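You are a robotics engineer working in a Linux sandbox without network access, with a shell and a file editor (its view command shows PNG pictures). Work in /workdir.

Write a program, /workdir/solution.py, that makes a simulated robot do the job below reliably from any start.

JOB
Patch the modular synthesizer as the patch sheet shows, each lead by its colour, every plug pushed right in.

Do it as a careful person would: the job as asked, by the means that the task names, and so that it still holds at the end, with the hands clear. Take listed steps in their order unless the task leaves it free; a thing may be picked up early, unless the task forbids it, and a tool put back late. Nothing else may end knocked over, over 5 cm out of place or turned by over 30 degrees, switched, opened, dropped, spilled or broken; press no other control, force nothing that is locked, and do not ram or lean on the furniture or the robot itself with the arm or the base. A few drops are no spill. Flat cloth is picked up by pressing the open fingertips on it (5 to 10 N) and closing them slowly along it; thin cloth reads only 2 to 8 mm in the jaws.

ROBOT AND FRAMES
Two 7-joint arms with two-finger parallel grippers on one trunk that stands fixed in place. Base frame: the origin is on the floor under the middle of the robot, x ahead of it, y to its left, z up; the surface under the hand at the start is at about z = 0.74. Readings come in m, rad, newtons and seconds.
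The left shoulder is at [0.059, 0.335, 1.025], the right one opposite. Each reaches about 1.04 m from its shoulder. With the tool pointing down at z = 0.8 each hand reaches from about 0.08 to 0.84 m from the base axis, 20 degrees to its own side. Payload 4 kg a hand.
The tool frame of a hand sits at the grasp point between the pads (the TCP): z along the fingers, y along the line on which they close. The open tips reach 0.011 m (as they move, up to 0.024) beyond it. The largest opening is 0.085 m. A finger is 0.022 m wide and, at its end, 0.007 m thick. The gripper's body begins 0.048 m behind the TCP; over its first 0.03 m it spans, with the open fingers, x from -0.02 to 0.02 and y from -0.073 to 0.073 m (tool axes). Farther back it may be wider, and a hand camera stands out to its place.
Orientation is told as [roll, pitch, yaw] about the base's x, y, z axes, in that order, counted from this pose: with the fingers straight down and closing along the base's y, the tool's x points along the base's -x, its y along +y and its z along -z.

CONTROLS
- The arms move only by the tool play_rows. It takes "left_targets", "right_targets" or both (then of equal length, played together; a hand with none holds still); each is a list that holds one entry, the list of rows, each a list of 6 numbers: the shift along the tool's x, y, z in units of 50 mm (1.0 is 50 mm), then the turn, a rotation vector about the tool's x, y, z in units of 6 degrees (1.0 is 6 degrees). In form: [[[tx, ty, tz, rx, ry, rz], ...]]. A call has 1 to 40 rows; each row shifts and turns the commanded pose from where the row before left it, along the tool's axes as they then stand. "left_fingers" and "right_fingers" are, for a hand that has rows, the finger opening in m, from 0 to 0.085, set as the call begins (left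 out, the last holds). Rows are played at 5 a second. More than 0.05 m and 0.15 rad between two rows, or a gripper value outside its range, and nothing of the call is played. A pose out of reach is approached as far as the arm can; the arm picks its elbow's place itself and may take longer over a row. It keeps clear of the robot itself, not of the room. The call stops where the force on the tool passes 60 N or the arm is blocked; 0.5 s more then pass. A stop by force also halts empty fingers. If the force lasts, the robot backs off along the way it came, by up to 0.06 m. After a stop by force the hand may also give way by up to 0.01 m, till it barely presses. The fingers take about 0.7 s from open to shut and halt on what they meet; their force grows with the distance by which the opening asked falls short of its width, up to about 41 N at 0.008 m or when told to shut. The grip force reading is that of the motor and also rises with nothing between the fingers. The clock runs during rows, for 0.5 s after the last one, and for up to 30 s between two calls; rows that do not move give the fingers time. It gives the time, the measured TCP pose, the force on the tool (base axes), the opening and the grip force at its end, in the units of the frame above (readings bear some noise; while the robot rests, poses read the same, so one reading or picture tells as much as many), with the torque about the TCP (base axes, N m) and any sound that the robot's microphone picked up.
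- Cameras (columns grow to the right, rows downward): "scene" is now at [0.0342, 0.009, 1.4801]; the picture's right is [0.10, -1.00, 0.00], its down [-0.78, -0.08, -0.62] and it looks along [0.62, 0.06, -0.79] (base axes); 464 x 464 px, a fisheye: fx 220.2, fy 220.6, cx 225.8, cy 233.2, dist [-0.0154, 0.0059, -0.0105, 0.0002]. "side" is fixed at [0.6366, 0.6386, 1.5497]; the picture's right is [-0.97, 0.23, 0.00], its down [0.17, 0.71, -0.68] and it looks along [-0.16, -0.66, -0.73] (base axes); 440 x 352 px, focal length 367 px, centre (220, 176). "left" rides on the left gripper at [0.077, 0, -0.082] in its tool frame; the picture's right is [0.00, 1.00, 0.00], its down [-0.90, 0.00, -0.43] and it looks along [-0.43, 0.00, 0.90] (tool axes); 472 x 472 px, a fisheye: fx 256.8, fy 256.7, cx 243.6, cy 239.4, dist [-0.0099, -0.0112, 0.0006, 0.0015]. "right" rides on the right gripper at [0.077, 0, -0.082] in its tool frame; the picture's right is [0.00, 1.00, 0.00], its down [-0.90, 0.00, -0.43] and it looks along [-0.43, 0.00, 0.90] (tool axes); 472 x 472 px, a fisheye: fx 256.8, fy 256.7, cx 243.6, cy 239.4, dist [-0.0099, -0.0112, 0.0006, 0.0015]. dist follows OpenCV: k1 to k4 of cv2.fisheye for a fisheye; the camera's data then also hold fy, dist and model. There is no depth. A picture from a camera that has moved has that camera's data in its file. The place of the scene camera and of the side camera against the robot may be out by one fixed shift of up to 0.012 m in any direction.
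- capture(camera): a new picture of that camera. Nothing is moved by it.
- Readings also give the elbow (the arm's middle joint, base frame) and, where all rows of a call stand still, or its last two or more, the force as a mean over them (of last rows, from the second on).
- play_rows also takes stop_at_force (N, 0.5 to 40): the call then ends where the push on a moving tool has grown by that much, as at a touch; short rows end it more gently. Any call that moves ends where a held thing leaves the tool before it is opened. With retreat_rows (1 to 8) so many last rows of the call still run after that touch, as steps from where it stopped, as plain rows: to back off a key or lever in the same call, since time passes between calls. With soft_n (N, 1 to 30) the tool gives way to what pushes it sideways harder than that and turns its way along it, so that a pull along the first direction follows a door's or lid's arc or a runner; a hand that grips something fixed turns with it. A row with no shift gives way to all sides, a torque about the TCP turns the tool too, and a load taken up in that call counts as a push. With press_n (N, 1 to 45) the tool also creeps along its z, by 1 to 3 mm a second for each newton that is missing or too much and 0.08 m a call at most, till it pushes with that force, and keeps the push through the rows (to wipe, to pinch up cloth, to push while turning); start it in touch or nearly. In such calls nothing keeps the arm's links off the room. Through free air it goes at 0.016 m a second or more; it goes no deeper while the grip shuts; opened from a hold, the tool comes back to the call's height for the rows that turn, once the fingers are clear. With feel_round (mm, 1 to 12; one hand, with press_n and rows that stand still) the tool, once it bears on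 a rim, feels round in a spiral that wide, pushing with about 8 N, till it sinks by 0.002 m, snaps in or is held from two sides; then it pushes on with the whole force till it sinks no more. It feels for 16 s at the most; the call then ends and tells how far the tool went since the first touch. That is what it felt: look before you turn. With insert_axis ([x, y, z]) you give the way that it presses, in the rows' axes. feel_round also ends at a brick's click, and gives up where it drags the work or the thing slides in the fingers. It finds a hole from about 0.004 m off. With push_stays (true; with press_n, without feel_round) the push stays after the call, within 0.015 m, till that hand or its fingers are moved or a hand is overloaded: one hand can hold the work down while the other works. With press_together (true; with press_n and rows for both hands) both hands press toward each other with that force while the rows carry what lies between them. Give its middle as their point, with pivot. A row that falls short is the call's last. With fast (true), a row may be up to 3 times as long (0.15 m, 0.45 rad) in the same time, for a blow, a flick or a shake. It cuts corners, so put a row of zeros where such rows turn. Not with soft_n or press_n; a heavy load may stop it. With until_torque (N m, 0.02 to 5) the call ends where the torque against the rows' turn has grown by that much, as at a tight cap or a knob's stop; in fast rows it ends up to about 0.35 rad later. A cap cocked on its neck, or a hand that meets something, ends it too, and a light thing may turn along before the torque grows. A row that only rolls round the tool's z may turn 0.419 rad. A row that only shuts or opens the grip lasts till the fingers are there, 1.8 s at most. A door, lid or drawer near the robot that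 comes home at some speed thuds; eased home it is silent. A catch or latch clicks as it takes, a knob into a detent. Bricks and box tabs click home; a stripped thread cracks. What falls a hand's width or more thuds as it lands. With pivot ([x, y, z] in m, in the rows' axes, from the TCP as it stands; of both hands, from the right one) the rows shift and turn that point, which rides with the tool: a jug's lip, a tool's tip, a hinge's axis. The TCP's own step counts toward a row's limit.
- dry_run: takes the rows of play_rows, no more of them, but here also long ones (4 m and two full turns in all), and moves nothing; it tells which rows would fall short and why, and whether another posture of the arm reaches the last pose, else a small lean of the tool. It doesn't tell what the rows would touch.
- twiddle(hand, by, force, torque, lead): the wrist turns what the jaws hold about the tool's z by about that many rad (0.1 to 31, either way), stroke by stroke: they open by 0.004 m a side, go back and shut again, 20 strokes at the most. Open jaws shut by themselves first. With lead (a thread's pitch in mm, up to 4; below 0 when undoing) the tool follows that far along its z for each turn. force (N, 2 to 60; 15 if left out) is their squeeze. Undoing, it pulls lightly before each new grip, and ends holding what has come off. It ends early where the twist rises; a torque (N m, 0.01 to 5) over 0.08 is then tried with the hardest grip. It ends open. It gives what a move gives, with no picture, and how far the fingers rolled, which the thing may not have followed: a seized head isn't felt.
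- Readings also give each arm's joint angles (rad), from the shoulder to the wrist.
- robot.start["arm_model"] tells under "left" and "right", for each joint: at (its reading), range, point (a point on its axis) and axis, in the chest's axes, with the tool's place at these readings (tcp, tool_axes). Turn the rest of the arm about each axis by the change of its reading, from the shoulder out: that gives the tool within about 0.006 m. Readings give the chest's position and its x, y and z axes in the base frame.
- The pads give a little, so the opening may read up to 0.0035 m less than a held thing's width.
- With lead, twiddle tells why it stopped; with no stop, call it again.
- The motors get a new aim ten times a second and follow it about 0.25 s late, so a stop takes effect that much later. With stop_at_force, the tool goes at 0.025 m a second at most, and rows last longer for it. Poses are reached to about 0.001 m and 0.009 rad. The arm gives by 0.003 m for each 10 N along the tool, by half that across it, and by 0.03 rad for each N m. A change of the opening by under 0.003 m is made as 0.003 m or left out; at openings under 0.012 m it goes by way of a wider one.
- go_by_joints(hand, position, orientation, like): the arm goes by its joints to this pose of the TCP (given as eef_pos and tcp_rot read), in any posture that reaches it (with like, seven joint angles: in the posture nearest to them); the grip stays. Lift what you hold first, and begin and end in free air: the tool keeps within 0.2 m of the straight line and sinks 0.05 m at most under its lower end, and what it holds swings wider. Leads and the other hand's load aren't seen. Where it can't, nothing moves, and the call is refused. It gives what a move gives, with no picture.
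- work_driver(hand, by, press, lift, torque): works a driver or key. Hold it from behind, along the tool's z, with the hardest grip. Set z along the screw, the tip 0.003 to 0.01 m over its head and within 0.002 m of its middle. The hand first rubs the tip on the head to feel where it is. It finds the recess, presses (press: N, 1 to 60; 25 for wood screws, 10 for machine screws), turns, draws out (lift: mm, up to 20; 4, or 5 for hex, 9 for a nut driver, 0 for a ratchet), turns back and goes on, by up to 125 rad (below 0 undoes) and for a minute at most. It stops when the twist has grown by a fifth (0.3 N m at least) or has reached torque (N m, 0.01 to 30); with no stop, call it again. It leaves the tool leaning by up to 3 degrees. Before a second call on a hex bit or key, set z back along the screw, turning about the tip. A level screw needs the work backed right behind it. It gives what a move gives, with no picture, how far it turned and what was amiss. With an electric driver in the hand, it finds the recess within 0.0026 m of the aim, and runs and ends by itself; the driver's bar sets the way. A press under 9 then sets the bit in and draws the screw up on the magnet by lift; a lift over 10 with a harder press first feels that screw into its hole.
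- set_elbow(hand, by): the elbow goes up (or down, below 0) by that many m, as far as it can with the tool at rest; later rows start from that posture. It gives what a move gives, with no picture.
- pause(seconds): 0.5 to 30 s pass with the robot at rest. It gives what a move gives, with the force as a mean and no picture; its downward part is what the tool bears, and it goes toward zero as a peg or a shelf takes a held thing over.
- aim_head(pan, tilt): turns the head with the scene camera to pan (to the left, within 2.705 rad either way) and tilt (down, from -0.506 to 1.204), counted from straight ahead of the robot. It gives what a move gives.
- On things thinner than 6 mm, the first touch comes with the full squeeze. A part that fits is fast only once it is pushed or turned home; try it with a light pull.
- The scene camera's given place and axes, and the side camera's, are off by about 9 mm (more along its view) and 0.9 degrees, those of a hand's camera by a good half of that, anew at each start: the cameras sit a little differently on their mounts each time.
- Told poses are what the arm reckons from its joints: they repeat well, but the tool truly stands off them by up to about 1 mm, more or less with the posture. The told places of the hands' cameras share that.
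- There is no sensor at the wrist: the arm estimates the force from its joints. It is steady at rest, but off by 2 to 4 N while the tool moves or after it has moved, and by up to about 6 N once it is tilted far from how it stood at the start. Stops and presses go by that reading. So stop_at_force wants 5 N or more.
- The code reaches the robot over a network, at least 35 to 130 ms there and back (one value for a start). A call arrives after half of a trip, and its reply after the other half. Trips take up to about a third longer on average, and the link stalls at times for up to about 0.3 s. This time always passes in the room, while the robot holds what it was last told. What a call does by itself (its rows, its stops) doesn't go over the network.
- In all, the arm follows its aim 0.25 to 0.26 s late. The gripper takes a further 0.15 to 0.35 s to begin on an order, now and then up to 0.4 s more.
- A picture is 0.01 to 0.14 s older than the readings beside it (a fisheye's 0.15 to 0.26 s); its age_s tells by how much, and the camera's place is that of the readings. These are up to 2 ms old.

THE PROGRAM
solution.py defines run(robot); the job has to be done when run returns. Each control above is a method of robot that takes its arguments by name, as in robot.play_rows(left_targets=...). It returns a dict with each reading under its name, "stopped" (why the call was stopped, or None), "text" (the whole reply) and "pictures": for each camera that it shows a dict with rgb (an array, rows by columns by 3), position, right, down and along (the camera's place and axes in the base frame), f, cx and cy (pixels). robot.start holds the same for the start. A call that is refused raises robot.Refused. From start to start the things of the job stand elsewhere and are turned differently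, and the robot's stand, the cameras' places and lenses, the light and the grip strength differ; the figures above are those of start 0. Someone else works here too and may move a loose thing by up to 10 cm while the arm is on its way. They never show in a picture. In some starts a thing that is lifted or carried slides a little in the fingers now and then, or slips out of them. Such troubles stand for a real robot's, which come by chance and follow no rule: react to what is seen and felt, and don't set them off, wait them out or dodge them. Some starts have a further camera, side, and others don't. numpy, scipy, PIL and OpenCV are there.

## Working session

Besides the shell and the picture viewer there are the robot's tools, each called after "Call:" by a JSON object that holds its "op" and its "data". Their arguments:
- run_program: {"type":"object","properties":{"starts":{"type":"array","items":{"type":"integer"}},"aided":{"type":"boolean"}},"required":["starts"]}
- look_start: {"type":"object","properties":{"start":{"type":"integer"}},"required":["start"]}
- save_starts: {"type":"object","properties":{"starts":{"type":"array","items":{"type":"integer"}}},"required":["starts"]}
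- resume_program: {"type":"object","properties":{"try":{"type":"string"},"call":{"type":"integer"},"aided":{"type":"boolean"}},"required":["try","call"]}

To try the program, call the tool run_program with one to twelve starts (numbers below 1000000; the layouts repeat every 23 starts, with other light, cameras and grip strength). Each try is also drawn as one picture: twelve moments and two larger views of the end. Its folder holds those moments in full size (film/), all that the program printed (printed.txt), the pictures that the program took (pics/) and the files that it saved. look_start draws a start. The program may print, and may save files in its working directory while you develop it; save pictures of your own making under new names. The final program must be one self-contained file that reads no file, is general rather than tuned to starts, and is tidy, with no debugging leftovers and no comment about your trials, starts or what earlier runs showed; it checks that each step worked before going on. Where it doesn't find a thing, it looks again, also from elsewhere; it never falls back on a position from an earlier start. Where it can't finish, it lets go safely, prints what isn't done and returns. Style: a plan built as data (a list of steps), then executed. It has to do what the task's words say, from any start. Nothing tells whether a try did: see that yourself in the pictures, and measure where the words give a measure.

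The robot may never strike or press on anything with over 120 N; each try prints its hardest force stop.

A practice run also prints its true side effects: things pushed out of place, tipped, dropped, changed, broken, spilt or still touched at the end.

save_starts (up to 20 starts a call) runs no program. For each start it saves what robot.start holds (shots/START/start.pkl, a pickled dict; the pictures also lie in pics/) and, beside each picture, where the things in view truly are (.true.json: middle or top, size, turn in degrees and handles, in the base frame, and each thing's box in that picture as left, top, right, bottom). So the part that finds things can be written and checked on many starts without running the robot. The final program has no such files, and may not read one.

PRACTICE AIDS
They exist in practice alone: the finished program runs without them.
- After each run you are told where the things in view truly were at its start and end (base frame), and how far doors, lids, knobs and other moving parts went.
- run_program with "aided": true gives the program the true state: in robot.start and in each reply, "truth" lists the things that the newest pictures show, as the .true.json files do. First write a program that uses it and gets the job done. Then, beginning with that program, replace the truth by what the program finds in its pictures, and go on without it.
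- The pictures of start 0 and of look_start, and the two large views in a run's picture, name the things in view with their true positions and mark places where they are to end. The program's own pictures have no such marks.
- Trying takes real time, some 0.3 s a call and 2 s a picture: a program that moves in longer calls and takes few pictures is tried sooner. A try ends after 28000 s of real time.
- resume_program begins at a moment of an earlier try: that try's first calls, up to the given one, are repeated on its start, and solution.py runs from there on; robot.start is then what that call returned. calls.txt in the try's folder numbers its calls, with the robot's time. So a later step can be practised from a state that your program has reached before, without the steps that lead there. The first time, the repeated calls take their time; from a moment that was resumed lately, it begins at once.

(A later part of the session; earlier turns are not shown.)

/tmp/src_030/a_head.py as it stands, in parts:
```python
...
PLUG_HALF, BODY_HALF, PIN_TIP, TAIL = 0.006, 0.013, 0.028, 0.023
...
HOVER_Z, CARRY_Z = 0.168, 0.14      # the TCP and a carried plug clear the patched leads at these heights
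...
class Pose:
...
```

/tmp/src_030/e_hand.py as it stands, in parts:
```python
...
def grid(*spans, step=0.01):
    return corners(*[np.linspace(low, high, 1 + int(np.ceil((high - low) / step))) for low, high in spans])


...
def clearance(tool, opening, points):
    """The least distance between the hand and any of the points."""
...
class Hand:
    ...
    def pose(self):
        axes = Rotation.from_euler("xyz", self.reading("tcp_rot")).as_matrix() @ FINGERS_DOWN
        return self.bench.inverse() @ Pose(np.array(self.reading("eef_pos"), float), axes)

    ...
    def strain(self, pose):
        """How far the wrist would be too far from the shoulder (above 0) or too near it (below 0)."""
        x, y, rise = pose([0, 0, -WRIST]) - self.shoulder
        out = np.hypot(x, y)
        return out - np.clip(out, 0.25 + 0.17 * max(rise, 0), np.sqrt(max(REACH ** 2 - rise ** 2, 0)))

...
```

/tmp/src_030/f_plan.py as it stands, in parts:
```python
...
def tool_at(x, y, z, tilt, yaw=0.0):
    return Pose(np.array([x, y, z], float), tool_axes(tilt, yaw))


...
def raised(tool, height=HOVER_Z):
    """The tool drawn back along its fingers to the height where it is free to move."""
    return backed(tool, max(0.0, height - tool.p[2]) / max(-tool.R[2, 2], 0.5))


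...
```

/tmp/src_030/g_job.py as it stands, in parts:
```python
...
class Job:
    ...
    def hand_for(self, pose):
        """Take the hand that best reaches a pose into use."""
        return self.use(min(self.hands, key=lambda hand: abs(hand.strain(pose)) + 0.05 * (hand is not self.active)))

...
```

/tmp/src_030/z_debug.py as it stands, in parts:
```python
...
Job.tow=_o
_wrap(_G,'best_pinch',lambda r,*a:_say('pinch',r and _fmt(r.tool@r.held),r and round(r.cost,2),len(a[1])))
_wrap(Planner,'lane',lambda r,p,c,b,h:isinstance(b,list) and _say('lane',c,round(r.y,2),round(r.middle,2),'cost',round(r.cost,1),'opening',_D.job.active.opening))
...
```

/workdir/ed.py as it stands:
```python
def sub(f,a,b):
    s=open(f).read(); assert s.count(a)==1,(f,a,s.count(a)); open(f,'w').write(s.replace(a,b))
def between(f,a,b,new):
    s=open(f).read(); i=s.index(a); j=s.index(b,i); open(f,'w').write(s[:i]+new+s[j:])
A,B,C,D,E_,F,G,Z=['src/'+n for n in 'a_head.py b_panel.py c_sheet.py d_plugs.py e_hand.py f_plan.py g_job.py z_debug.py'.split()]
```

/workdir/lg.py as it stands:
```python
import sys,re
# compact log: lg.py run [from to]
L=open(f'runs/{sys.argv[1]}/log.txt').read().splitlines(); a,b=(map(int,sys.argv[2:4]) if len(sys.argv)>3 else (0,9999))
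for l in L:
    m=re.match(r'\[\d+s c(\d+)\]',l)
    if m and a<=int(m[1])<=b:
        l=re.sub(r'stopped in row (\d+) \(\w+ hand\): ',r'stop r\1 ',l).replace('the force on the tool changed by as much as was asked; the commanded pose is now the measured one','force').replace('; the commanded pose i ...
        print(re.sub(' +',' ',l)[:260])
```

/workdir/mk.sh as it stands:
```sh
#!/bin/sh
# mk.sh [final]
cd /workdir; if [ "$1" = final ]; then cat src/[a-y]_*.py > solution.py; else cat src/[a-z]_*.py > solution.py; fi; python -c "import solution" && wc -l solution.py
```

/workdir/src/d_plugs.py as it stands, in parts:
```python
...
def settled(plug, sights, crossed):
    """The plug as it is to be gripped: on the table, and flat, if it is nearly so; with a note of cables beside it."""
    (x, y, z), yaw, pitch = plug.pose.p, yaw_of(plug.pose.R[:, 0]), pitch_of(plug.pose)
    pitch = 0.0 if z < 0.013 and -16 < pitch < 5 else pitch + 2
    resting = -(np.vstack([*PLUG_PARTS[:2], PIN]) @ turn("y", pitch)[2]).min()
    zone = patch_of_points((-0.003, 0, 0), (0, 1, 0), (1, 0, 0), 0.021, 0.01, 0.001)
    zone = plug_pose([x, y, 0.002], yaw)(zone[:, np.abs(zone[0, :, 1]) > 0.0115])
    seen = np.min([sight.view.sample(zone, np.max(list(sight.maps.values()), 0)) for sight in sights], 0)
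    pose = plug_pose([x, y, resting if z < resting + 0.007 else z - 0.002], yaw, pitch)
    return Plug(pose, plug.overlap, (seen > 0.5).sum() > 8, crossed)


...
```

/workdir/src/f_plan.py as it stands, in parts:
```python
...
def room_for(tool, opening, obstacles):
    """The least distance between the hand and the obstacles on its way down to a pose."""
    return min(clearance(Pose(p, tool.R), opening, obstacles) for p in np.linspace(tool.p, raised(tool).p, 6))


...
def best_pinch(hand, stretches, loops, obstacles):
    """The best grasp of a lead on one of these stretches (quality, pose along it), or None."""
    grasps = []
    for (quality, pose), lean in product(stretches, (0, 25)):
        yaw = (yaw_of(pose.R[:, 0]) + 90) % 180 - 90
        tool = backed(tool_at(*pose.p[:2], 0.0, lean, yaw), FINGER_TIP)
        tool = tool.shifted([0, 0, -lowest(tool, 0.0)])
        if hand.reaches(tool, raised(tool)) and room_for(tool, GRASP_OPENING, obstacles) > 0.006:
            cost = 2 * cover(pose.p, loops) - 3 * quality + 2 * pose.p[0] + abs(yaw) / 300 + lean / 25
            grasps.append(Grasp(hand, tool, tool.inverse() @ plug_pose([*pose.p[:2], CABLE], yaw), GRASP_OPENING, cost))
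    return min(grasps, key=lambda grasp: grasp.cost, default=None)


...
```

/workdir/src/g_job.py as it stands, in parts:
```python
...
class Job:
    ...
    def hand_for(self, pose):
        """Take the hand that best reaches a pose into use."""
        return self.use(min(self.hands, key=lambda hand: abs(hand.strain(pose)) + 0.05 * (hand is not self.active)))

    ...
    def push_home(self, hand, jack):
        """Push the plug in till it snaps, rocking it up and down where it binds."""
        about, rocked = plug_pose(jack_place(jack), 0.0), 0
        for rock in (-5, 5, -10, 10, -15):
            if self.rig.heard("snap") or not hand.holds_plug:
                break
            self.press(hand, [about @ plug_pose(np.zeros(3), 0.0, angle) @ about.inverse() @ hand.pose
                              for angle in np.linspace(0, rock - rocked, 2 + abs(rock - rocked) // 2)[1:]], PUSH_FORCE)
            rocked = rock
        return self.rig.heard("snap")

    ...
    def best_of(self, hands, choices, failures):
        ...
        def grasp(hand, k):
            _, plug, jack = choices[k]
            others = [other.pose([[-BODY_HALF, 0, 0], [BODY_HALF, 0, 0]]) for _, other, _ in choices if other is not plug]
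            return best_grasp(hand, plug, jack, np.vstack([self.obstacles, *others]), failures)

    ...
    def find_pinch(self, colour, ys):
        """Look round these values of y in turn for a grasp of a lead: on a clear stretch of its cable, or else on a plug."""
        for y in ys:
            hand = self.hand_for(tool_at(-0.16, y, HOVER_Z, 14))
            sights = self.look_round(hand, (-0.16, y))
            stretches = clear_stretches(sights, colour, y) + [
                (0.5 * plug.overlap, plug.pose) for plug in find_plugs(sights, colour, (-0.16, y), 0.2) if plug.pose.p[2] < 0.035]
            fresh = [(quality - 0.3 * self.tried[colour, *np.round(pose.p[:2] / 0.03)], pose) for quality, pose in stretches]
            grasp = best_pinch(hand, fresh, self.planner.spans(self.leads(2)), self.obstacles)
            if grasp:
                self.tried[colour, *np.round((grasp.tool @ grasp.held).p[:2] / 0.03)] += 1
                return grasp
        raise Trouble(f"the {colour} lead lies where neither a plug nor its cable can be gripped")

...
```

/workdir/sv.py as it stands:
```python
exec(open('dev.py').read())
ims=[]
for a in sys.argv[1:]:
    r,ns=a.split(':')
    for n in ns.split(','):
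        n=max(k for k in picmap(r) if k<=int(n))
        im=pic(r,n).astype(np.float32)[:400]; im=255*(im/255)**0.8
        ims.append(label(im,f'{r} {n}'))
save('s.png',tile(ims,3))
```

```bash
cd /workdir; python - <<'E'
exec(open('ed.py').read())
sub(D,'pitch = 0.0 if z < 0.013 and -16 < pitch < 5 else pitch + 2','pitch = 0.0 if z < (0.0075 if pitch > 5 else 0.013) else pitch + 2 * np.sign(pitch)')
sub(G,'others = [other.pose([[-BODY_HALF, 0, 0], [BODY_HALF, 0, 0]]) for _, other, _ in choices if other is not plug]',
      'others = [other.pose(grid((-TAIL, BODY_HALF), (0, 0), (0, 0))) for _, other, _ in choices if other is not plug]')
sub(F,'''    """The least distance between the hand and the obstacles on its way down to a pose."""
    return min(clearance(Pose(p, tool.R), opening, obstacles) for p in np.linspace(tool.p, raised(tool).p, 6))''',
'''    """The least distance between the hand and the obstacles on its way down to a pose, and as it grips there."""
    return min(clearance(tool, 2 * PLUG_HALF, obstacles),
               *(clearance(Pose(p, tool.R), opening, obstacles) for p in np.linspace(tool.p, raised(tool).p, 6)))''')
sub(G,'abs(hand.strain(pose)) + 0.05 * (hand is not self.active)','abs(hand.strain(pose)) + 0.005 * (hand is not self.active)')
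sub(G,'hand = self.hand_for(tool_at(-0.16, y, HOVER_Z, 14))','hand = self.hand_for(tool_at(-0.16, y, HOVER_Z, 0))')
sub(F,'product(stretches, (0, 25))','product(stretches, (0, 12, 25))')
sub(G,'for rock in (-5, 5, -10, 10, -15):','for rock in (-5, 5, -10, 10):')
sub(Z,"r and round(r.cost,2),len(a[1])))","r and (round(r.cost,2),r.hand.name,'lean',round(np.degrees(np.arccos(-r.tool.R[2,2])))),len(a[1])))")
E
./mk.sh
```

```text
1561 solution.py
```

Call:
{"op": "run_program", "data": {"starts": [1001,20502,3303,47104,555,60606,707707,8118,90909,123456,7777,31415], "aided": true}}

```text
start 1001: the program ran to its end; ended at 768 s after 393 calls; force stops 0; side effects: none; picture: runs/032_start1001/film.png
truly, at the start (base frame, m): yellow patch lead middle [0.444, 0.286, 0.743]; yellow patch plug middle [0.553, 0.309, 0.746], turned -92.0 degrees; yellow patch plug middle [0.551, 0.255, 0.746], turned -92.0 degrees; green patch lead middle [0.525, 0.236, 0.743]; green patch plug middle [0.631, 0.241, 0.746], turned -96.0 degrees; green patch plug middle [0.625, 0.188, 0.746], turned -96.0 degrees; red patch lead middle [0.506, 0.139, 0.743]; red patch plug middle [0.616, 0.154, 0.746], turned -96.0 degrees; red patch plug middle [0.61, 0.1, 0.746], turned -96.0 degrees; white patch lead middle [0.521, 0.057, 0.743]; white patch plug middle [0.628, 0.028, 0.746], turned -119.0 degrees; white patch plug middle [0.601, -0.019, 0.746], turned -119.0 degrees; blue patch lead middle [0.561, -0.145, 0.743]; blue patch plug middle [0.662, -0.099, 0.746], turned -80.0 degrees; blue patch plug middle [0.672, -0.152, 0.746], turned -80.0 degrees; orange patch lead middle [0.463, -0.213, 0.743]
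truly, at the end (base frame, m): yellow patch lead middle [0.613, 0.142, 0.808]; yellow patch plug middle [0.69, 0.25, 0.848], turned -90.0 degrees; yellow patch plug middle [0.69, 0.04, 0.848], turned -91.0 degrees; green patch lead middle [0.624, 0.01, 0.804]; green patch plug middle [0.69, 0.07, 0.848], turned -90.0 degrees; green patch plug middle [0.69, -0.02, 0.848], turned 88.0 degrees; red patch lead middle [0.622, 0.204, 0.851]; red patch plug middle [0.69, 0.28, 0.848], turned 83.0 degrees; red patch plug middle [0.69, 0.22, 0.848], turned 39.0 degrees; white patch lead middle [0.603, -0.098, 0.804]; white patch plug middle [0.69, -0.08, 0.848], turned -90.0 degrees; white patch plug middle [0.69, -0.11, 0.848], turned 99.0 degrees; blue patch lead middle [0.597, 0.128, 0.816]; blue patch plug middle [0.69, 0.1, 0.848], turned -90.0 degrees; blue patch plug middle [0.69, 0.16, 0.848], turned -90.0 degrees; orange patch lead middle [0.595, -0.016, 0.819]
seated 12 real 1543

start 20502: the program ran to its end; ended at 862 s after 447 calls; force stops 0; side effects: none; picture: runs/032_start20502/film.png
truly, at the start (base frame, m): yellow patch lead middle [0.621, 0.285, 0.743]; yellow patch plug middle [0.698, 0.365, 0.746], turned -58.0 degrees; yellow patch plug middle [0.727, 0.32, 0.746], turned -58.0 degrees; green patch lead middle [0.561, 0.179, 0.743]; green patch plug middle [0.663, 0.223, 0.746], turned -81.0 degrees; green patch plug middle [0.671, 0.17, 0.746], turned -81.0 degrees; red patch lead middle [0.498, 0.042, 0.743]; red patch plug middle [0.6, 0.087, 0.746], turned -81.0 degrees; red patch plug middle [0.609, 0.033, 0.746], turned -81.0 degrees; white patch lead middle [0.564, -0.075, 0.743]; white patch plug middle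 [0.664, -0.027, 0.746], turned -78.0 degrees; white patch plug middle [0.675, -0.08, 0.746], turned -78.0 degrees; blue patch lead middle [0.484, -0.224, 0.744]; blue patch plug middle [0.562, -0.142, 0.746], turned -58.0 degrees; blue patch plug middle [0.588, -0.191, 0.746], turned -56.0 degrees; orange patch lead middle [0.564, -0.245, 0.743]
truly, at the end (base frame, m): yellow patch lead middle [0.611, 0.096, 0.824]; yellow patch plug middle [0.69, -0.01, 0.848], turned -90.0 degrees; yellow patch plug middle [0.69, 0.2, 0.848], turned -90.0 degrees; green patch lead middle [0.604, -0.015, 0.815]; green patch plug middle [0.69, 0.02, 0.848], turned 89.0 degrees; green patch plug middle [0.69, -0.07, 0.848], turned 90.0 degrees; red patch lead middle [0.591, 0.202, 0.813]; red patch plug middle [0.69, 0.23, 0.848], turned -90.0 degrees; red patch plug middle [0.69, 0.17, 0.848], turned -90.0 degrees; white patch lead middle [0.605, -0.154, 0.806]; white patch plug middle [0.69, -0.16, 0.848], turned -90.0 degrees; white patch plug middle [0.69, -0.13, 0.848], turned 118.0 degrees; blue patch lead middle [0.603, 0.086, 0.8]; blue patch plug middle [0.69, 0.11, 0.848], turned -90.0 degrees; blue patch plug middle [0.69, 0.05, 0.848], turned 81.0 degrees; orange patch lead middle [0.596, -0.07, 0.806]
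seated 12 real 1730

start 3303: the program ran to its end; ended at 754 s after 393 calls; force stops 0; side effects: none; picture: runs/032_start3303/film.png
truly, at the start (base frame, m): yellow patch lead middle [0.435, 0.246, 0.742]; yellow patch plug middle [0.546, 0.256, 0.746], turned -99.0 degrees; yellow patch plug middle [0.538, 0.203, 0.746], turned -99.0 degrees; green patch lead middle [0.542, 0.157, 0.746]; green patch plug middle [0.614, 0.239, 0.746], turned -55.0 degrees; green patch plug middle [0.645, 0.195, 0.746], turned -55.0 degrees; red patch lead middle [0.556, 0.048, 0.743]; red patch plug middle [0.654, 0.101, 0.746], turned -75.0 degrees; red patch plug middle [0.667, 0.049, 0.746], turned -77.0 degrees; white patch lead middle [0.498, -0.016, 0.744]; white patch plug middle [0.606, -0.032, 0.746], turned -112.0 degrees; white patch plug middle [0.588, -0.082, 0.746], turned -113.0 degrees; blue patch lead middle [0.469, -0.159, 0.743]; blue patch plug middle [0.576, -0.128, 0.746], turned -88.0 degrees; blue patch plug middle [0.578, -0.182, 0.746], turned -88.0 degrees; orange patch lead middle [0.546, -0.256, 0.743]
truly, at the end (base frame, m): yellow patch lead middle [0.608, 0.09, 0.814]; yellow patch plug middle [0.69, 0.2, 0.848], turned -88.0 degrees; yellow patch plug middle [0.69, -0.009, 0.848], turned -91.0 degrees; green patch lead middle [0.599, -0.026, 0.806]; green patch plug middle [0.69, 0.02, 0.848], turned -90.0 degrees; green patch plug middle [0.69, -0.07, 0.848], turned -89.0 degrees; red patch lead middle [0.64, 0.156, 0.851]; red patch plug middle [0.69, 0.17, 0.848], turned -158.0 degrees; red patch plug middle [0.69, 0.23, 0.848], turned 25.0 degrees; white patch lead middle [0.605, -0.144, 0.802];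 white patch plug middle [0.69, -0.13, 0.848], turned -90.0 degrees; white patch plug middle [0.69, -0.16, 0.848], turned 107.0 degrees; blue patch lead middle [0.596, 0.079, 0.808]; blue patch plug middle [0.69, 0.05, 0.848], turned -90.0 degrees; blue patch plug middle [0.689, 0.11, 0.848], turned -89.0 degrees; orange patch lead middle [0.596, -0.063, 0.818]
seated 12 real 1587

start 47104: the program ran to its end; ended at 719 s after 384 calls; force stops 0; side effects: none; picture: runs/032_start47104/film.png
truly, at the start (base frame, m): yellow patch lead middle [0.436, 0.32, 0.742]; yellow patch plug middle [0.546, 0.339, 0.746], turned -94.0 degrees; yellow patch plug middle [0.542, 0.285, 0.746], turned -94.0 degrees; green patch lead middle [0.528, 0.167, 0.743]; green patch plug middle [0.632, 0.206, 0.746], turned -84.0 degrees; green patch plug middle [0.638, 0.152, 0.746], turned -84.0 degrees; red patch lead middle [0.468, 0.091, 0.743]; red patch plug middle [0.579, 0.095, 0.746], turned -101.0 degrees; red patch plug middle [0.568, 0.043, 0.746], turned -103.0 degrees; white patch lead middle [0.557, 0.026, 0.744]; white patch plug middle [0.659, 0.081, 0.746], turned -74.0 degrees; white patch plug middle [0.661, 0.027, 0.746], turned -73.0 degrees; blue patch lead middle [0.558, -0.048, 0.744]; blue patch plug middle [0.661, -0.032, 0.746], turned -96.0 degrees; blue patch plug middle [0.668, -0.085, 0.746], turned -97.0 degrees; orange patch lead middle [0.591, -0.343, 0.743]
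truly, at the end (base frame, m): yellow patch lead middle [0.614, 0.093, 0.829]; yellow patch plug middle [0.69, -0.01, 0.848], turned -91.0 degrees; yellow patch plug middle [0.69, 0.2, 0.848], turned -90.0 degrees; green patch lead middle [0.609, -0.01, 0.801]; green patch plug middle [0.69, -0.07, 0.848], turned -153.0 degrees; green patch plug middle [0.69, 0.02, 0.848], turned 89.0 degrees; red patch lead middle [0.598, 0.196, 0.804]; red patch plug middle [0.69, 0.23, 0.848], turned -90.0 degrees; red patch plug middle [0.69, 0.17, 0.848], turned -90.0 degrees; white patch lead middle [0.599, -0.138, 0.812]; white patch plug middle [0.69, -0.16, 0.848], turned -44.0 degrees; white patch plug middle [0.69, -0.13, 0.848], turned -90.0 degrees; blue patch lead middle [0.605, 0.079, 0.806]; blue patch plug middle [0.69, 0.05, 0.848], turned -90.0 degrees; blue patch plug middle [0.69, 0.11, 0.848], turned -90.0 degrees; orange patch lead middle [0.595, -0.067, 0.818]
seated 12 real 1426

start 555: the program ran to its end; ended at 700 s after 385 calls; force stops 0; side effects: none; picture: runs/032_start555/film.png
truly, at the start (base frame, m): yellow patch lead middle [0.469, 0.332, 0.743]; yellow patch plug middle [0.575, 0.361, 0.746], turned -87.0 degrees; yellow patch plug middle [0.579, 0.307, 0.746], turned -88.0 degrees; green patch lead middle [0.479, 0.243, 0.743]; green patch plug middle [0.59, 0.244, 0.746], turned -101.0 degrees; green patch plug middle [0.577, 0.193, 0.746], turned -105.0 degrees; red patch lead middle [0.445, 0.085, 0.743]; red patch plug middle [0.545, 0.135, 0.746], turned -78.0 degrees; red patch plug middle [0.557, 0.082, 0.746], turned -78.0 degrees; white patch lead middle [0.479, 0.0, 0.743]; white patch plug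 middle [0.582, 0.039, 0.746], turned -83.0 degrees; white patch plug middle [0.588, -0.015, 0.746], turned -83.0 degrees; blue patch lead middle [0.419, -0.087, 0.743]; blue patch plug middle [0.53, -0.08, 0.746], turned -101.0 degrees; blue patch plug middle [0.52, -0.133, 0.746], turned -101.0 degrees; orange patch lead middle [0.543, -0.289, 0.743]
truly, at the end (base frame, m): yellow patch lead middle [0.569, 0.144, 0.831]; yellow patch plug middle [0.64, 0.04, 0.848], turned -90.0 degrees; yellow patch plug middle [0.64, 0.25, 0.848], turned -90.0 degrees; green patch lead middle [0.569, 0.011, 0.803]; green patch plug middle [0.64, 0.07, 0.848], turned -90.0 degrees; green patch plug middle [0.64, -0.02, 0.848], turned 92.0 degrees; red patch lead middle [0.541, 0.261, 0.826]; red patch plug middle [0.64, 0.28, 0.848], turned -104.0 degrees; red patch plug middle [0.64, 0.22, 0.848], turned -90.0 degrees; white patch lead middle [0.548, -0.096, 0.81]; white patch plug middle [0.64, -0.11, 0.848], turned 90.0 degrees; white patch plug middle [0.64, -0.08, 0.848], turned 90.0 degrees; blue patch lead middle [0.547, 0.127, 0.816]; blue patch plug middle [0.64, 0.1, 0.848], turned -90.0 degrees; blue patch plug middle [0.64, 0.16, 0.848], turned -90.0 degrees; orange patch lead middle [0.545, -0.016, 0.817]
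seated 12 real 1491

start 60606: the program ran to its end; ended at 672 s after 365 calls; force stops 0; side effects: none; picture: runs/032_start60606/film.png
truly, at the start (base frame, m): yellow patch lead middle [0.497, 0.359, 0.743]; yellow patch plug middle [0.606, 0.339, 0.746], turned -114.0 degrees; yellow patch plug middle [0.584, 0.29, 0.746], turned -114.0 degrees; green patch lead middle [0.53, 0.166, 0.744]; green patch plug middle [0.626, 0.223, 0.746], turned -74.0 degrees; green patch plug middle [0.638, 0.173, 0.746], turned -73.0 degrees; red patch lead middle [0.533, 0.094, 0.744]; red patch plug middle [0.638, 0.126, 0.746], turned -85.0 degrees; red patch plug middle [0.642, 0.072, 0.746], turned -87.0 degrees; white patch lead middle [0.518, -0.094, 0.743]; white patch plug middle [0.604, -0.024, 0.746], turned -65.0 degrees; white patch plug middle [0.627, -0.073, 0.746], turned -65.0 degrees; blue patch lead middle [0.497, -0.178, 0.743]; blue patch plug middle [0.598, -0.133, 0.746], turned -80.0 degrees; blue patch plug middle [0.608, -0.186, 0.746], turned -80.0 degrees; orange patch lead middle [0.555, -0.322, 0.743]
truly, at the end (base frame, m): yellow patch lead middle [0.617, 0.095, 0.829]; yellow patch plug middle [0.69, -0.009, 0.848], turned -92.0 degrees; yellow patch plug middle [0.69, 0.2, 0.848], turned -90.0 degrees; green patch lead middle [0.605, -0.031, 0.807]; green patch plug middle [0.69, -0.07, 0.848], turned -93.0 degrees; green patch plug middle [0.69, 0.02, 0.848], turned -91.0 degrees; red patch lead middle [0.597, 0.197, 0.809]; red patch plug middle [0.69, 0.17, 0.848], turned 90.0 degrees; red patch plug middle [0.69, 0.23, 0.848], turned 101.0 degrees; white patch lead middle [0.591, -0.147, 0.821];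 white patch plug middle [0.689, -0.16, 0.848], turned -64.0 degrees; white patch plug middle [0.69, -0.13, 0.848], turned -90.0 degrees; blue patch lead middle [0.601, 0.079, 0.809]; blue patch plug middle [0.69, 0.05, 0.848], turned -90.0 degrees; blue patch plug middle [0.69, 0.11, 0.848], turned -90.0 degrees; orange patch lead middle [0.595, -0.066, 0.819]
seated 12 real 1380

start 707707: the program ran to its end; ended at 756 s after 397 calls; force stops 0; side effects: none; picture: runs/032_start707707/film.png
truly, at the start (base frame, m): yellow patch lead middle [0.498, 0.43, 0.743]; yellow patch plug middle [0.609, 0.441, 0.746], turned -98.0 degrees; yellow patch plug middle [0.601, 0.388, 0.746], turned -98.0 degrees; green patch lead middle [0.502, 0.276, 0.743]; green patch plug middle [0.611, 0.258, 0.746], turned -114.0 degrees; green patch plug middle [0.59, 0.208, 0.746], turned -114.0 degrees; red patch lead middle [0.496, 0.125, 0.743]; red patch plug middle [0.599, 0.168, 0.746], turned -82.0 degrees; red patch plug middle [0.607, 0.115, 0.746], turned -82.0 degrees; white patch lead middle [0.511, 0.086, 0.743]; white patch plug middle [0.62, 0.065, 0.746], turned -115.0 degrees; white patch plug middle [0.597, 0.017, 0.746], turned -115.0 degrees; blue patch lead middle [0.437, -0.104, 0.743]; blue patch plug middle [0.544, -0.076, 0.746], turned -89.0 degrees; blue patch plug middle [0.545, -0.13, 0.746], turned -89.0 degrees; orange patch lead middle [0.51, -0.257, 0.743]
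truly, at the end (base frame, m): yellow patch lead middle [0.565, 0.145, 0.837]; yellow patch plug middle [0.64, 0.041, 0.848], turned -91.0 degrees; yellow patch plug middle [0.64, 0.25, 0.848], turned -90.0 degrees; green patch lead middle [0.548, 0.027, 0.808]; green patch plug middle [0.64, -0.02, 0.848], turned 91.0 degrees; green patch plug middle [0.64, 0.071, 0.848], turned 89.0 degrees; red patch lead middle [0.555, 0.253, 0.803]; red patch plug middle [0.64, 0.22, 0.848], turned -147.0 degrees; red patch plug middle [0.64, 0.28, 0.848], turned -90.0 degrees; white patch lead middle [0.545, -0.112, 0.82]; white patch plug middle [0.64, -0.11, 0.848], turned 75.0 degrees; white patch plug middle [0.64, -0.08, 0.848], turned 90.0 degrees; blue patch lead middle [0.545, 0.137, 0.819]; blue patch plug middle [0.64, 0.1, 0.848], turned -90.0 degrees; blue patch plug middle [0.64, 0.16, 0.848], turned -90.0 degrees; orange patch lead middle [0.544, -0.017, 0.82]
seated 12 real 1530

start 8118: the program ran to its end; ended at 594 s after 353 calls; force stops 0; side effects: none; picture: runs/032_start8118/film.png
truly, at the start (base frame, m): yellow patch lead middle [0.561, 0.383, 0.743]; yellow patch plug middle [0.671, 0.394, 0.746], turned -98.0 degrees; yellow patch plug middle [0.664, 0.34, 0.746], turned -98.0 degrees; green patch lead middle [0.558, 0.232, 0.743]; green patch plug middle [0.66, 0.274, 0.746], turned -82.0 degrees; green patch plug middle [0.668, 0.22, 0.746], turned -82.0 degrees; red patch lead middle [0.462, 0.117, 0.743]; red patch plug middle [0.568, 0.149, 0.746], turned -87.0 degrees; red patch plug middle [0.571, 0.095, 0.746], turned -87.0 degrees; white patch lead middle [0.498, -0.007, 0.743]; white patch plug middle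 [0.598, 0.041, 0.746], turned -78.0 degrees; white patch plug middle [0.609, -0.011, 0.746], turned -78.0 degrees; blue patch lead middle [0.546, -0.096, 0.743]; blue patch plug middle [0.653, -0.066, 0.746], turned -88.0 degrees; blue patch plug middle [0.655, -0.12, 0.746], turned -88.0 degrees; orange patch lead middle [0.615, -0.207, 0.743]
truly, at the end (base frame, m): yellow patch lead middle [0.616, 0.144, 0.834]; yellow patch plug middle [0.69, 0.04, 0.848], turned -90.0 degrees; yellow patch plug middle [0.69, 0.25, 0.848], turned -90.0 degrees; green patch lead middle [0.609, 0.057, 0.837]; green patch plug middle [0.69, -0.02, 0.848], turned -90.0 degrees; green patch plug middle [0.69, 0.07, 0.848], turned -90.0 degrees; red patch lead middle [0.591, 0.252, 0.814]; red patch plug middle [0.69, 0.28, 0.848], turned -90.0 degrees; red patch plug middle [0.69, 0.22, 0.848], turned -90.0 degrees; white patch lead middle [0.613, -0.092, 0.794]; white patch plug middle [0.69, -0.11, 0.848], turned -91.0 degrees; white patch plug middle [0.69, -0.08, 0.848], turned -90.0 degrees; blue patch lead middle [0.596, 0.132, 0.818]; blue patch plug middle [0.69, 0.1, 0.848], turned -91.0 degrees; blue patch plug middle [0.69, 0.16, 0.848], turned -90.0 degrees; orange patch lead middle [0.597, -0.016, 0.815]
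seated 12 real 1147

start 90909: the program ran to its end; ended at 726 s after 406 calls; force stops 0; side effects: none; picture: runs/032_start90909/film.png
truly, at the start (base frame, m): yellow patch lead middle [0.572, 0.316, 0.743]; yellow patch plug middle [0.682, 0.327, 0.746], turned -98.0 degrees; yellow patch plug middle [0.674, 0.274, 0.746], turned -98.0 degrees; green patch lead middle [0.533, 0.199, 0.743]; green patch plug middle [0.643, 0.212, 0.746], turned -98.0 degrees; green patch plug middle [0.636, 0.158, 0.746], turned -98.0 degrees; red patch lead middle [0.497, 0.09, 0.745]; red patch plug middle [0.609, 0.079, 0.746], turned -105.0 degrees; red patch plug middle [0.592, 0.039, 0.746], turned -107.0 degrees; white patch lead middle [0.56, 0.053, 0.743]; white patch plug middle [0.666, 0.021, 0.746], turned -121.0 degrees; white patch plug middle [0.638, -0.025, 0.746], turned -120.0 degrees; blue patch lead middle [0.561, -0.103, 0.743]; blue patch plug middle [0.672, -0.11, 0.746], turned -108.0 degrees; blue patch plug middle [0.655, -0.161, 0.746], turned -108.0 degrees; orange patch lead middle [0.588, -0.32, 0.743]
truly, at the end (base frame, m): yellow patch lead middle [0.614, 0.095, 0.834]; yellow patch plug middle [0.69, -0.01, 0.848], turned -91.0 degrees; yellow patch plug middle [0.69, 0.2, 0.848], turned -90.0 degrees; green patch lead middle [0.604, -0.039, 0.828]; green patch plug middle [0.69, -0.07, 0.848], turned -90.0 degrees; green patch plug middle [0.69, 0.02, 0.848], turned -90.0 degrees; red patch lead middle [0.6, 0.196, 0.801]; red patch plug middle [0.69, 0.23, 0.848], turned -90.0 degrees; red patch plug middle [0.69, 0.17, 0.848], turned -90.0 degrees; white patch lead middle [0.595, -0.139, 0.811]; white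 patch plug middle [0.69, -0.13, 0.848], turned -91.0 degrees; white patch plug middle [0.69, -0.16, 0.848], turned -90.0 degrees; blue patch lead middle [0.588, 0.072, 0.823]; blue patch plug middle [0.69, 0.05, 0.848], turned 90.0 degrees; blue patch plug middle [0.69, 0.11, 0.848], turned 90.0 degrees; orange patch lead middle [0.595, -0.067, 0.819]
seated 12 real 1433

start 123456: the program ran to its end; ended at 739 s after 398 calls; force stops 0; side effects: none; picture: runs/032_start123456/film.png
truly, at the start (base frame, m): yellow patch lead middle [0.545, 0.393, 0.743]; yellow patch plug middle [0.651, 0.357, 0.746], turned -123.0 degrees; yellow patch plug middle [0.621, 0.312, 0.746], turned -123.0 degrees; green patch lead middle [0.534, 0.187, 0.743]; green patch plug middle [0.623, 0.252, 0.746], turned -68.0 degrees; green patch plug middle [0.644, 0.202, 0.746], turned -68.0 degrees; red patch lead middle [0.525, 0.087, 0.743]; red patch plug middle [0.634, 0.107, 0.746], turned -94.0 degrees; red patch plug middle [0.631, 0.053, 0.746], turned -94.0 degrees; white patch lead middle [0.483, -0.083, 0.744]; white patch plug middle [0.584, -0.039, 0.746], turned -81.0 degrees; white patch plug middle [0.595, -0.092, 0.746], turned -81.0 degrees; blue patch lead middle [0.567, -0.11, 0.743]; blue patch plug middle [0.675, -0.084, 0.746], turned -91.0 degrees; blue patch plug middle [0.675, -0.138, 0.746], turned -91.0 degrees; orange patch lead middle [0.559, -0.19, 0.743]
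truly, at the end (base frame, m): yellow patch lead middle [0.617, 0.095, 0.831]; yellow patch plug middle [0.69, -0.009, 0.848], turned -91.0 degrees; yellow patch plug middle [0.69, 0.2, 0.848], turned -90.0 degrees; green patch lead middle [0.603, -0.024, 0.816]; green patch plug middle [0.69, -0.07, 0.848], turned -89.0 degrees; green patch plug middle [0.69, 0.02, 0.848], turned -91.0 degrees; red patch lead middle [0.617, 0.161, 0.834]; red patch plug middle [0.69, 0.23, 0.848], turned -90.0 degrees; red patch plug middle [0.69, 0.17, 0.848], turned 78.0 degrees; white patch lead middle [0.59, -0.148, 0.816]; white patch plug middle [0.69, -0.13, 0.848], turned -90.0 degrees; white patch plug middle [0.69, -0.16, 0.848], turned -89.0 degrees; blue patch lead middle [0.6, 0.082, 0.808]; blue patch plug middle [0.69, 0.05, 0.848], turned 111.0 degrees; blue patch plug middle [0.69, 0.11, 0.848], turned -90.0 degrees; orange patch lead middle [0.601, -0.079, 0.816]
seated 12 real 1540

start 7777: the program ran to its end; ended at 709 s after 388 calls; force stops 0; side effects: none; picture: runs/032_start7777/film.png
truly, at the start (base frame, m): yellow patch lead middle [0.469, 0.332, 0.743]; yellow patch plug middle [0.575, 0.361, 0.746], turned -87.0 degrees; yellow patch plug middle [0.579, 0.307, 0.746], turned -88.0 degrees; green patch lead middle [0.479, 0.243, 0.743]; green patch plug middle [0.59, 0.244, 0.746], turned -101.0 degrees; green patch plug middle [0.577, 0.193, 0.746], turned -105.0 degrees; red patch lead middle [0.445, 0.085, 0.743]; red patch plug middle [0.545, 0.135, 0.746], turned -78.0 degrees; red patch plug middle [0.557, 0.082, 0.746], turned -78.0 degrees; white patch lead middle [0.479, 0.0, 0.743]; white patch plug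 middle [0.582, 0.039, 0.746], turned -83.0 degrees; white patch plug middle [0.588, -0.015, 0.746], turned -83.0 degrees; blue patch lead middle [0.419, -0.087, 0.743]; blue patch plug middle [0.53, -0.08, 0.746], turned -101.0 degrees; blue patch plug middle [0.52, -0.133, 0.746], turned -101.0 degrees; orange patch lead middle [0.543, -0.289, 0.743]
truly, at the end (base frame, m): yellow patch lead middle [0.568, 0.144, 0.831]; yellow patch plug middle [0.64, 0.04, 0.848], turned -90.0 degrees; yellow patch plug middle [0.64, 0.25, 0.848], turned -90.0 degrees; green patch lead middle [0.57, 0.013, 0.803]; green patch plug middle [0.64, 0.07, 0.848], turned -90.0 degrees; green patch plug middle [0.64, -0.02, 0.848], turned 119.0 degrees; red patch lead middle [0.551, 0.241, 0.804]; red patch plug middle [0.64, 0.28, 0.848], turned 58.0 degrees; red patch plug middle [0.64, 0.22, 0.848], turned -90.0 degrees; white patch lead middle [0.539, -0.099, 0.823]; white patch plug middle [0.64, -0.11, 0.848], turned 91.0 degrees; white patch plug middle [0.64, -0.08, 0.848], turned 89.0 degrees; blue patch lead middle [0.547, 0.128, 0.816]; blue patch plug middle [0.64, 0.1, 0.848], turned -90.0 degrees; blue patch plug middle [0.64, 0.16, 0.848], turned -90.0 degrees; orange patch lead middle [0.545, -0.015, 0.817]
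seated 12 real 1454

start 31415: the program ran to its end; ended at 728 s after 396 calls; force stops 0; side effects: none; picture: runs/032_start31415/film.png
truly, at the start (base frame, m): yellow patch lead middle [0.498, 0.43, 0.743]; yellow patch plug middle [0.609, 0.441, 0.746], turned -98.0 degrees; yellow patch plug middle [0.601, 0.387, 0.746], turned -98.0 degrees; green patch lead middle [0.502, 0.276, 0.743]; green patch plug middle [0.611, 0.258, 0.746], turned -114.0 degrees; green patch plug middle [0.59, 0.208, 0.746], turned -114.0 degrees; red patch lead middle [0.497, 0.125, 0.743]; red patch plug middle [0.599, 0.167, 0.746], turned -82.0 degrees; red patch plug middle [0.607, 0.114, 0.746], turned -82.0 degrees; white patch lead middle [0.511, 0.086, 0.743]; white patch plug middle [0.621, 0.065, 0.746], turned -115.0 degrees; white patch plug middle [0.597, 0.016, 0.746], turned -115.0 degrees; blue patch lead middle [0.437, -0.104, 0.743]; blue patch plug middle [0.544, -0.076, 0.746], turned -89.0 degrees; blue patch plug middle [0.545, -0.13, 0.746], turned -89.0 degrees; orange patch lead middle [0.51, -0.257, 0.743]
truly, at the end (base frame, m): yellow patch lead middle [0.566, 0.145, 0.836]; yellow patch plug middle [0.64, 0.041, 0.848], turned -91.0 degrees; yellow patch plug middle [0.64, 0.25, 0.848], turned -90.0 degrees; green patch lead middle [0.547, 0.021, 0.821]; green patch plug middle [0.64, 0.07, 0.848], turned 89.0 degrees; green patch plug middle [0.64, -0.02, 0.848], turned 93.0 degrees; red patch lead middle [0.553, 0.252, 0.805]; red patch plug middle [0.64, 0.22, 0.848], turned 97.0 degrees; red patch plug middle [0.64, 0.28, 0.848], turned -90.0 degrees; white patch lead middle [0.551, -0.1, 0.806]; white patch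 plug middle [0.64, -0.11, 0.848], turned -129.0 degrees; white patch plug middle [0.64, -0.08, 0.848], turned -90.0 degrees; blue patch lead middle [0.545, 0.131, 0.821]; blue patch plug middle [0.64, 0.1, 0.848], turned -90.0 degrees; blue patch plug middle [0.64, 0.16, 0.848], turned -90.0 degrees; orange patch lead middle [0.545, -0.016, 0.819]
seated 12 real 1442
```

```bash
cd /workdir; cp -r src /tmp/src_032; for d in runs/032_start*; do echo "$d: $(grep -E '>>|thud|pop|stop' $d/log.txt | grep -vE 'press|all leads|>> tow' | sed -E 's/^\[[0-9]+s (c[0-9]+)\] */\1 /' | cut -c1-70 | tr '\n' ';') tows $(grep -c '>> tow' $d/log.txt)"; done; grep -h ' pinch ' runs/032*/log.txt | grep -o "'lean', [0-9]*" | sort | uniq -c; cat runs/032_start1001/printed.txt | head
```

```text
runs/032_start1001:  tows 2
runs/032_start123456:  tows 2
runs/032_start20502: c151 >> lay anew yellow;c157 play   {'heard': 'pop'} (-49.1,179.9,108.3) yaw 0.3 pitch -0.0 [2;c303 >> the green plug does not go into its jack; tows 2
runs/032_start31415:  tows 2
runs/032_start3303: c246 >> the fingers missed the red lead; tows 2
runs/032_start47104:  tows 2
runs/032_start555:  tows 2
runs/032_start60606:  tows 1
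runs/032_start707707:  tows 2
runs/032_start7777:  tows 2
runs/032_start8118:  tows 1
runs/032_start90909: c91 play  row 27 (left hand): the held thing left the tool {'heard': ';c91 >> the left hand did not get where it was sent: stopped in row 27 ; tows 2
     22 'lean', 0
seated 12 real 1543
```

```bash
cd /workdir; python lg.py 032_start90909 84 112 | grep -vE 'settled|lane' | cut -c1-230;  python lg.py 032_start3303 234 275 | grep -vE 'settled|lane' | cut -c1-170; python lg.py 032_start20502 280 330 | grep -vE 'settled|lane' | cut -c1-170; python sv.py 032_start90909:86,98,104 032_start3303:240,252,262
```

```text
[175s c87] find blue [87] (-49.0,-180.7,6.0) y-18.8 p-0.4 ov 0.83 TRUE (-32.2,-129.5,6.0) y-18 t0 | (-49.3,-180.4,6.0) y-18 t0
[175s c87] aim due (-48.7,-180.6,6.0) y-18.3 p0.0 shift [0. 0. 0.]
[175s c87] pick left blue lean 22.0 cost 0.1 q [ 0.6 1.2 -0.5 1. -2.3 -0.9 -0.9]
[178s c89] gripped 0.0119 tool err [-0.2 -0.2 0.2]
[180s c90] way blue jack 6 y 0.03 lift [-0.1 -0.11] cost 3.0
[186s c91] play row 27 (left hand): the held thing left the tool {'heard': 'thud'} (-176.2,-162.4,235.2) y-0.1 p-0.2 [-1 0 0] TRUE 
[186s c91] >> the left hand did not get where it was sent: stop r27 the held thing left the tool
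[190s c95] find blue [95] (-105.7,-90.3,6.0) y-3.4 p-0.0 ov 0.83 | (-93.2,-112.9,6.0) y13.6 p-0.0 ov 0.79 TRUE (-88.4,-111.6,6.0) y-166 t0 | (-101.3,-89.3,7.0) y178 t-4
[195s c101] find blue [97, 99, 101] (-106.4,-89.2,8.3) y-1.8 p-7.4 ov 0.83 | (-93.7,-112.2,7.6) y14.6 p-4.1 ov 0.82 TRUE (-88.4,-111.6,6.0) y-166 t0 | (-101.3,-89.3,7.0) y178 t-4
[201s c105] find blue [105] (-105.1,-89.1,6.0) y-2.6 p-0.4 ov 0.82 TRUE (-88.4,-111.6,6.0) y-166 t0 | (-101.3,-89.3,7.0) y178 t-4
[201s c105] aim due (-106.4,-89.7,6.1) y-1.8 p0.0 shift [0. 0. 0.]
[201s c105] pick left blue lean 22.0 cost 2.3 q [ 0.5 0.9 -0.4 1.6 -2.2 -0.4 -1.4]
[205s c107] gripped 0.0129 tool err [0.3 0.2 0.6]
[208s c108] way blue jack 4 y 0.09 direct [-0.0837 -0.1122] cost 0.0
[210s c110] share blue 1.0 TRUE (-89.6,-102.4,8.0) y118 t0 | (-50.1,91.8,140.0) y0 t-5
[441s c234] find red [230, 232, 234] (-37.1,27.6,7.6) y13.6 p-4.1 ov 0.86 | (-50.0,79.7,7.5) y15.2 p-3.2 ov 0.81 TRUE (-50.0,80.3,6.0) y15 t0 | (-36.9,28.4,6.0) y13 t0
[441s c234] >> tow red
[446s c240] find red [236, 238, 240] (-49.8,79.1,6.4) y15.5 p-8.1 ov 0.71 | (-39.1,26.9,7.7) y13.9 p-8.5 ov 0.60 TRUE (-50.0,80.3,6.0) y15 t0 | (-36.9,28.4,6.0) y13 t0
[446s c240] pinch (-169.5,54.6,1.6) y15.0 p-0.0 (np.float64(0.82), 'left', 'lean', 0) 20
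[463s c246] >> the fingers missed the red lead
[469s c250] find red [250] (-50.5,79.1,6.0) y11.8 p-0.0 ov 0.83 | (-34.1,30.1,6.0) y3.0 p0.0 ov 0.69 TRUE (-50.0,80.3,6.0) y13 t0 | (-36.9,28.4,6.0) y13 t0
[472s c252] find red [252] (-36.9,27.2,6.0) y13.1 p-0.0 ov 0.87 | (-50.0,79.6,6.0) y12.9 p-0.0 ov 0.86 TRUE (-50.0,80.3,6.0) y13 t0 | (-36.9,28.4,6.0) y13 t0
[477s c258] find red [254, 256, 258] (-37.6,27.5,7.9) y13.8 p-3.2 ov 0.74 TRUE (-50.0,80.3,6.0) y13 t0 | (-36.9,28.4,6.0) y13 t0
[477s c258] >> tow red
[489s c264] find red [260, 262, 264] (-51.8,79.4,8.2) y13.9 p-9.3 ov 0.64 | (-42.5,25.5,9.1) y14.2 p-15.9 ov 0.60 TRUE (-50.0,80.3,6.0) y13 t0 | (-36.9,28.4,6.0) y13 t0
[489s c264] pinch (-213.0,29.0,1.6) y60.0 p-0.0 (np.float64(1.09), 'left', 'lean', 0) 21
[526s c273] hoisted (-239.7,28.4,512.0) y-45.3 p-14.4 q [ 0.1 0.5 -1.1 0.8 -2.6 -1.9 -0.1] 0.0029
[547s c283] find green [279, 281, 283] (-91.9,-250.5,12.2) y0.6 p-0.9 ov 0.80 | (-127.3,-231.7,11.7) y-32.6 p2.8 ov 0.79 TRUE (-83.2,-250.7,7.0) y-180 t7 | (-121.5,-233.9
[554s c287] find green [287] (-86.6,-253.1,6.0) y12.4 p-0.0 ov 0.76 | (-115.9,-238.7,6.1) y-33.3 p-0.7 ov 0.71 TRUE (-83.2,-250.7,7.0) y-180 t7 | (-121.5,-233.9,9.0) y150
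[556s c288] aim due (-127.3,-231.7,6.0) y-32.6 p0.0 shift [11.5 -7. 0. ]
[556s c288] pick right green lean 22.0 cost 0.3 q [ 0.4 0.7 0.1 1.8 -2.4 -0.4 -1.6]
[560s c290] gripped 0.0119 tool err [-0.3 0.4 0.5]
[562s c291] way green jack 10 y -0.09 direct [-0.0819 -0.2505] cost 0.4
[564s c293] share green 1.0 TRUE (-103.4,-246.8,9.0) y121 t5 | (-56.9,-89.8,139.0) y0 t1
[572s c298] play press (-9.6,-90.1,108.8) y-0.2 p0.2 [-18 -5 6] TRUE (-17.9,-89.9,108.0) y0 t1
[574s c299] play press (-9.3,-90.0,107.5) y-0.2 p-4.1 [-22 -5 10] TRUE (-17.9,-89.9,107.0) y0 t-3
[576s c300] play press (-9.8,-89.9,109.4) y-0.0 p5.0 [-22 -4 8] TRUE (-17.9,-89.9,109.0) y0 t4
[579s c301] play press (-9.2,-90.0,106.8) y-0.1 p-8.8 [-28 -6 12] TRUE (-17.9,-89.9,107.0) y0 t-4
[582s c302] play press (-9.9,-90.0,109.1) y-0.0 p10.5 [-18 -3 6] TRUE (-18.9,-89.9,110.0) y0 t4
[584s c303] >> the green plug does not go into its jack
[597s c310] find green [310] (-119.4,-214.6,6.0) y-34.5 p-0.0 ov 0.83 | (-89.6,-180.2,6.0) y-27.1 p-0.0 ov 0.83 TRUE (-115.6,-216.1,7.0) y145 t4 | (-85.3,-180.9,6.0) y153
[602s c316] find green [312, 314, 316] (-91.8,-179.3,9.5) y-28.2 p-1.7 ov 0.84 | (-121.2,-213.0,10.0) y-36.2 p0.9 ov 0.84 TRUE (-115.6,-216.1,7.0) y145 t4 | (-85.3,-180.9
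[611s c320] find green [320] (-90.2,-179.3,6.0) y-27.1 p-0.4 ov 0.83 | (-119.6,-215.2,6.0) y-32.9 p-0.3 ov 0.79 TRUE (-115.6,-216.1,7.0) y145 t4 | (-85.3,-180.9,6.0) y153
[611s c320] aim due (-91.8,-179.3,6.0) y-28.2 p0.0 shift [0. 0. 0.]
[611s c320] pick right green lean 22.0 cost 0.4 q [ 0.5 0.8 -0.1 1.7 -2.4 -0.6 -1.6]
[615s c322] gripped 0.0119 tool err [-0.3 -0. -0.2]
[617s c323] way green jack 10 y -0.09 lift [-0.1 -0.2] cost 3.4
[633s c325] hoisted (-158.1,-153.0,497.5) y-0.4 p-0.0 q [ 0.2 0.3 -0.5 0.9 -2.8 -1.6 -0.6] 0.0119
[644s c329] share green 1.0 TRUE (-115.7,-199.0,6.0) y112 t0 | (-47.9,-89.8,140.0) y0 t1
```

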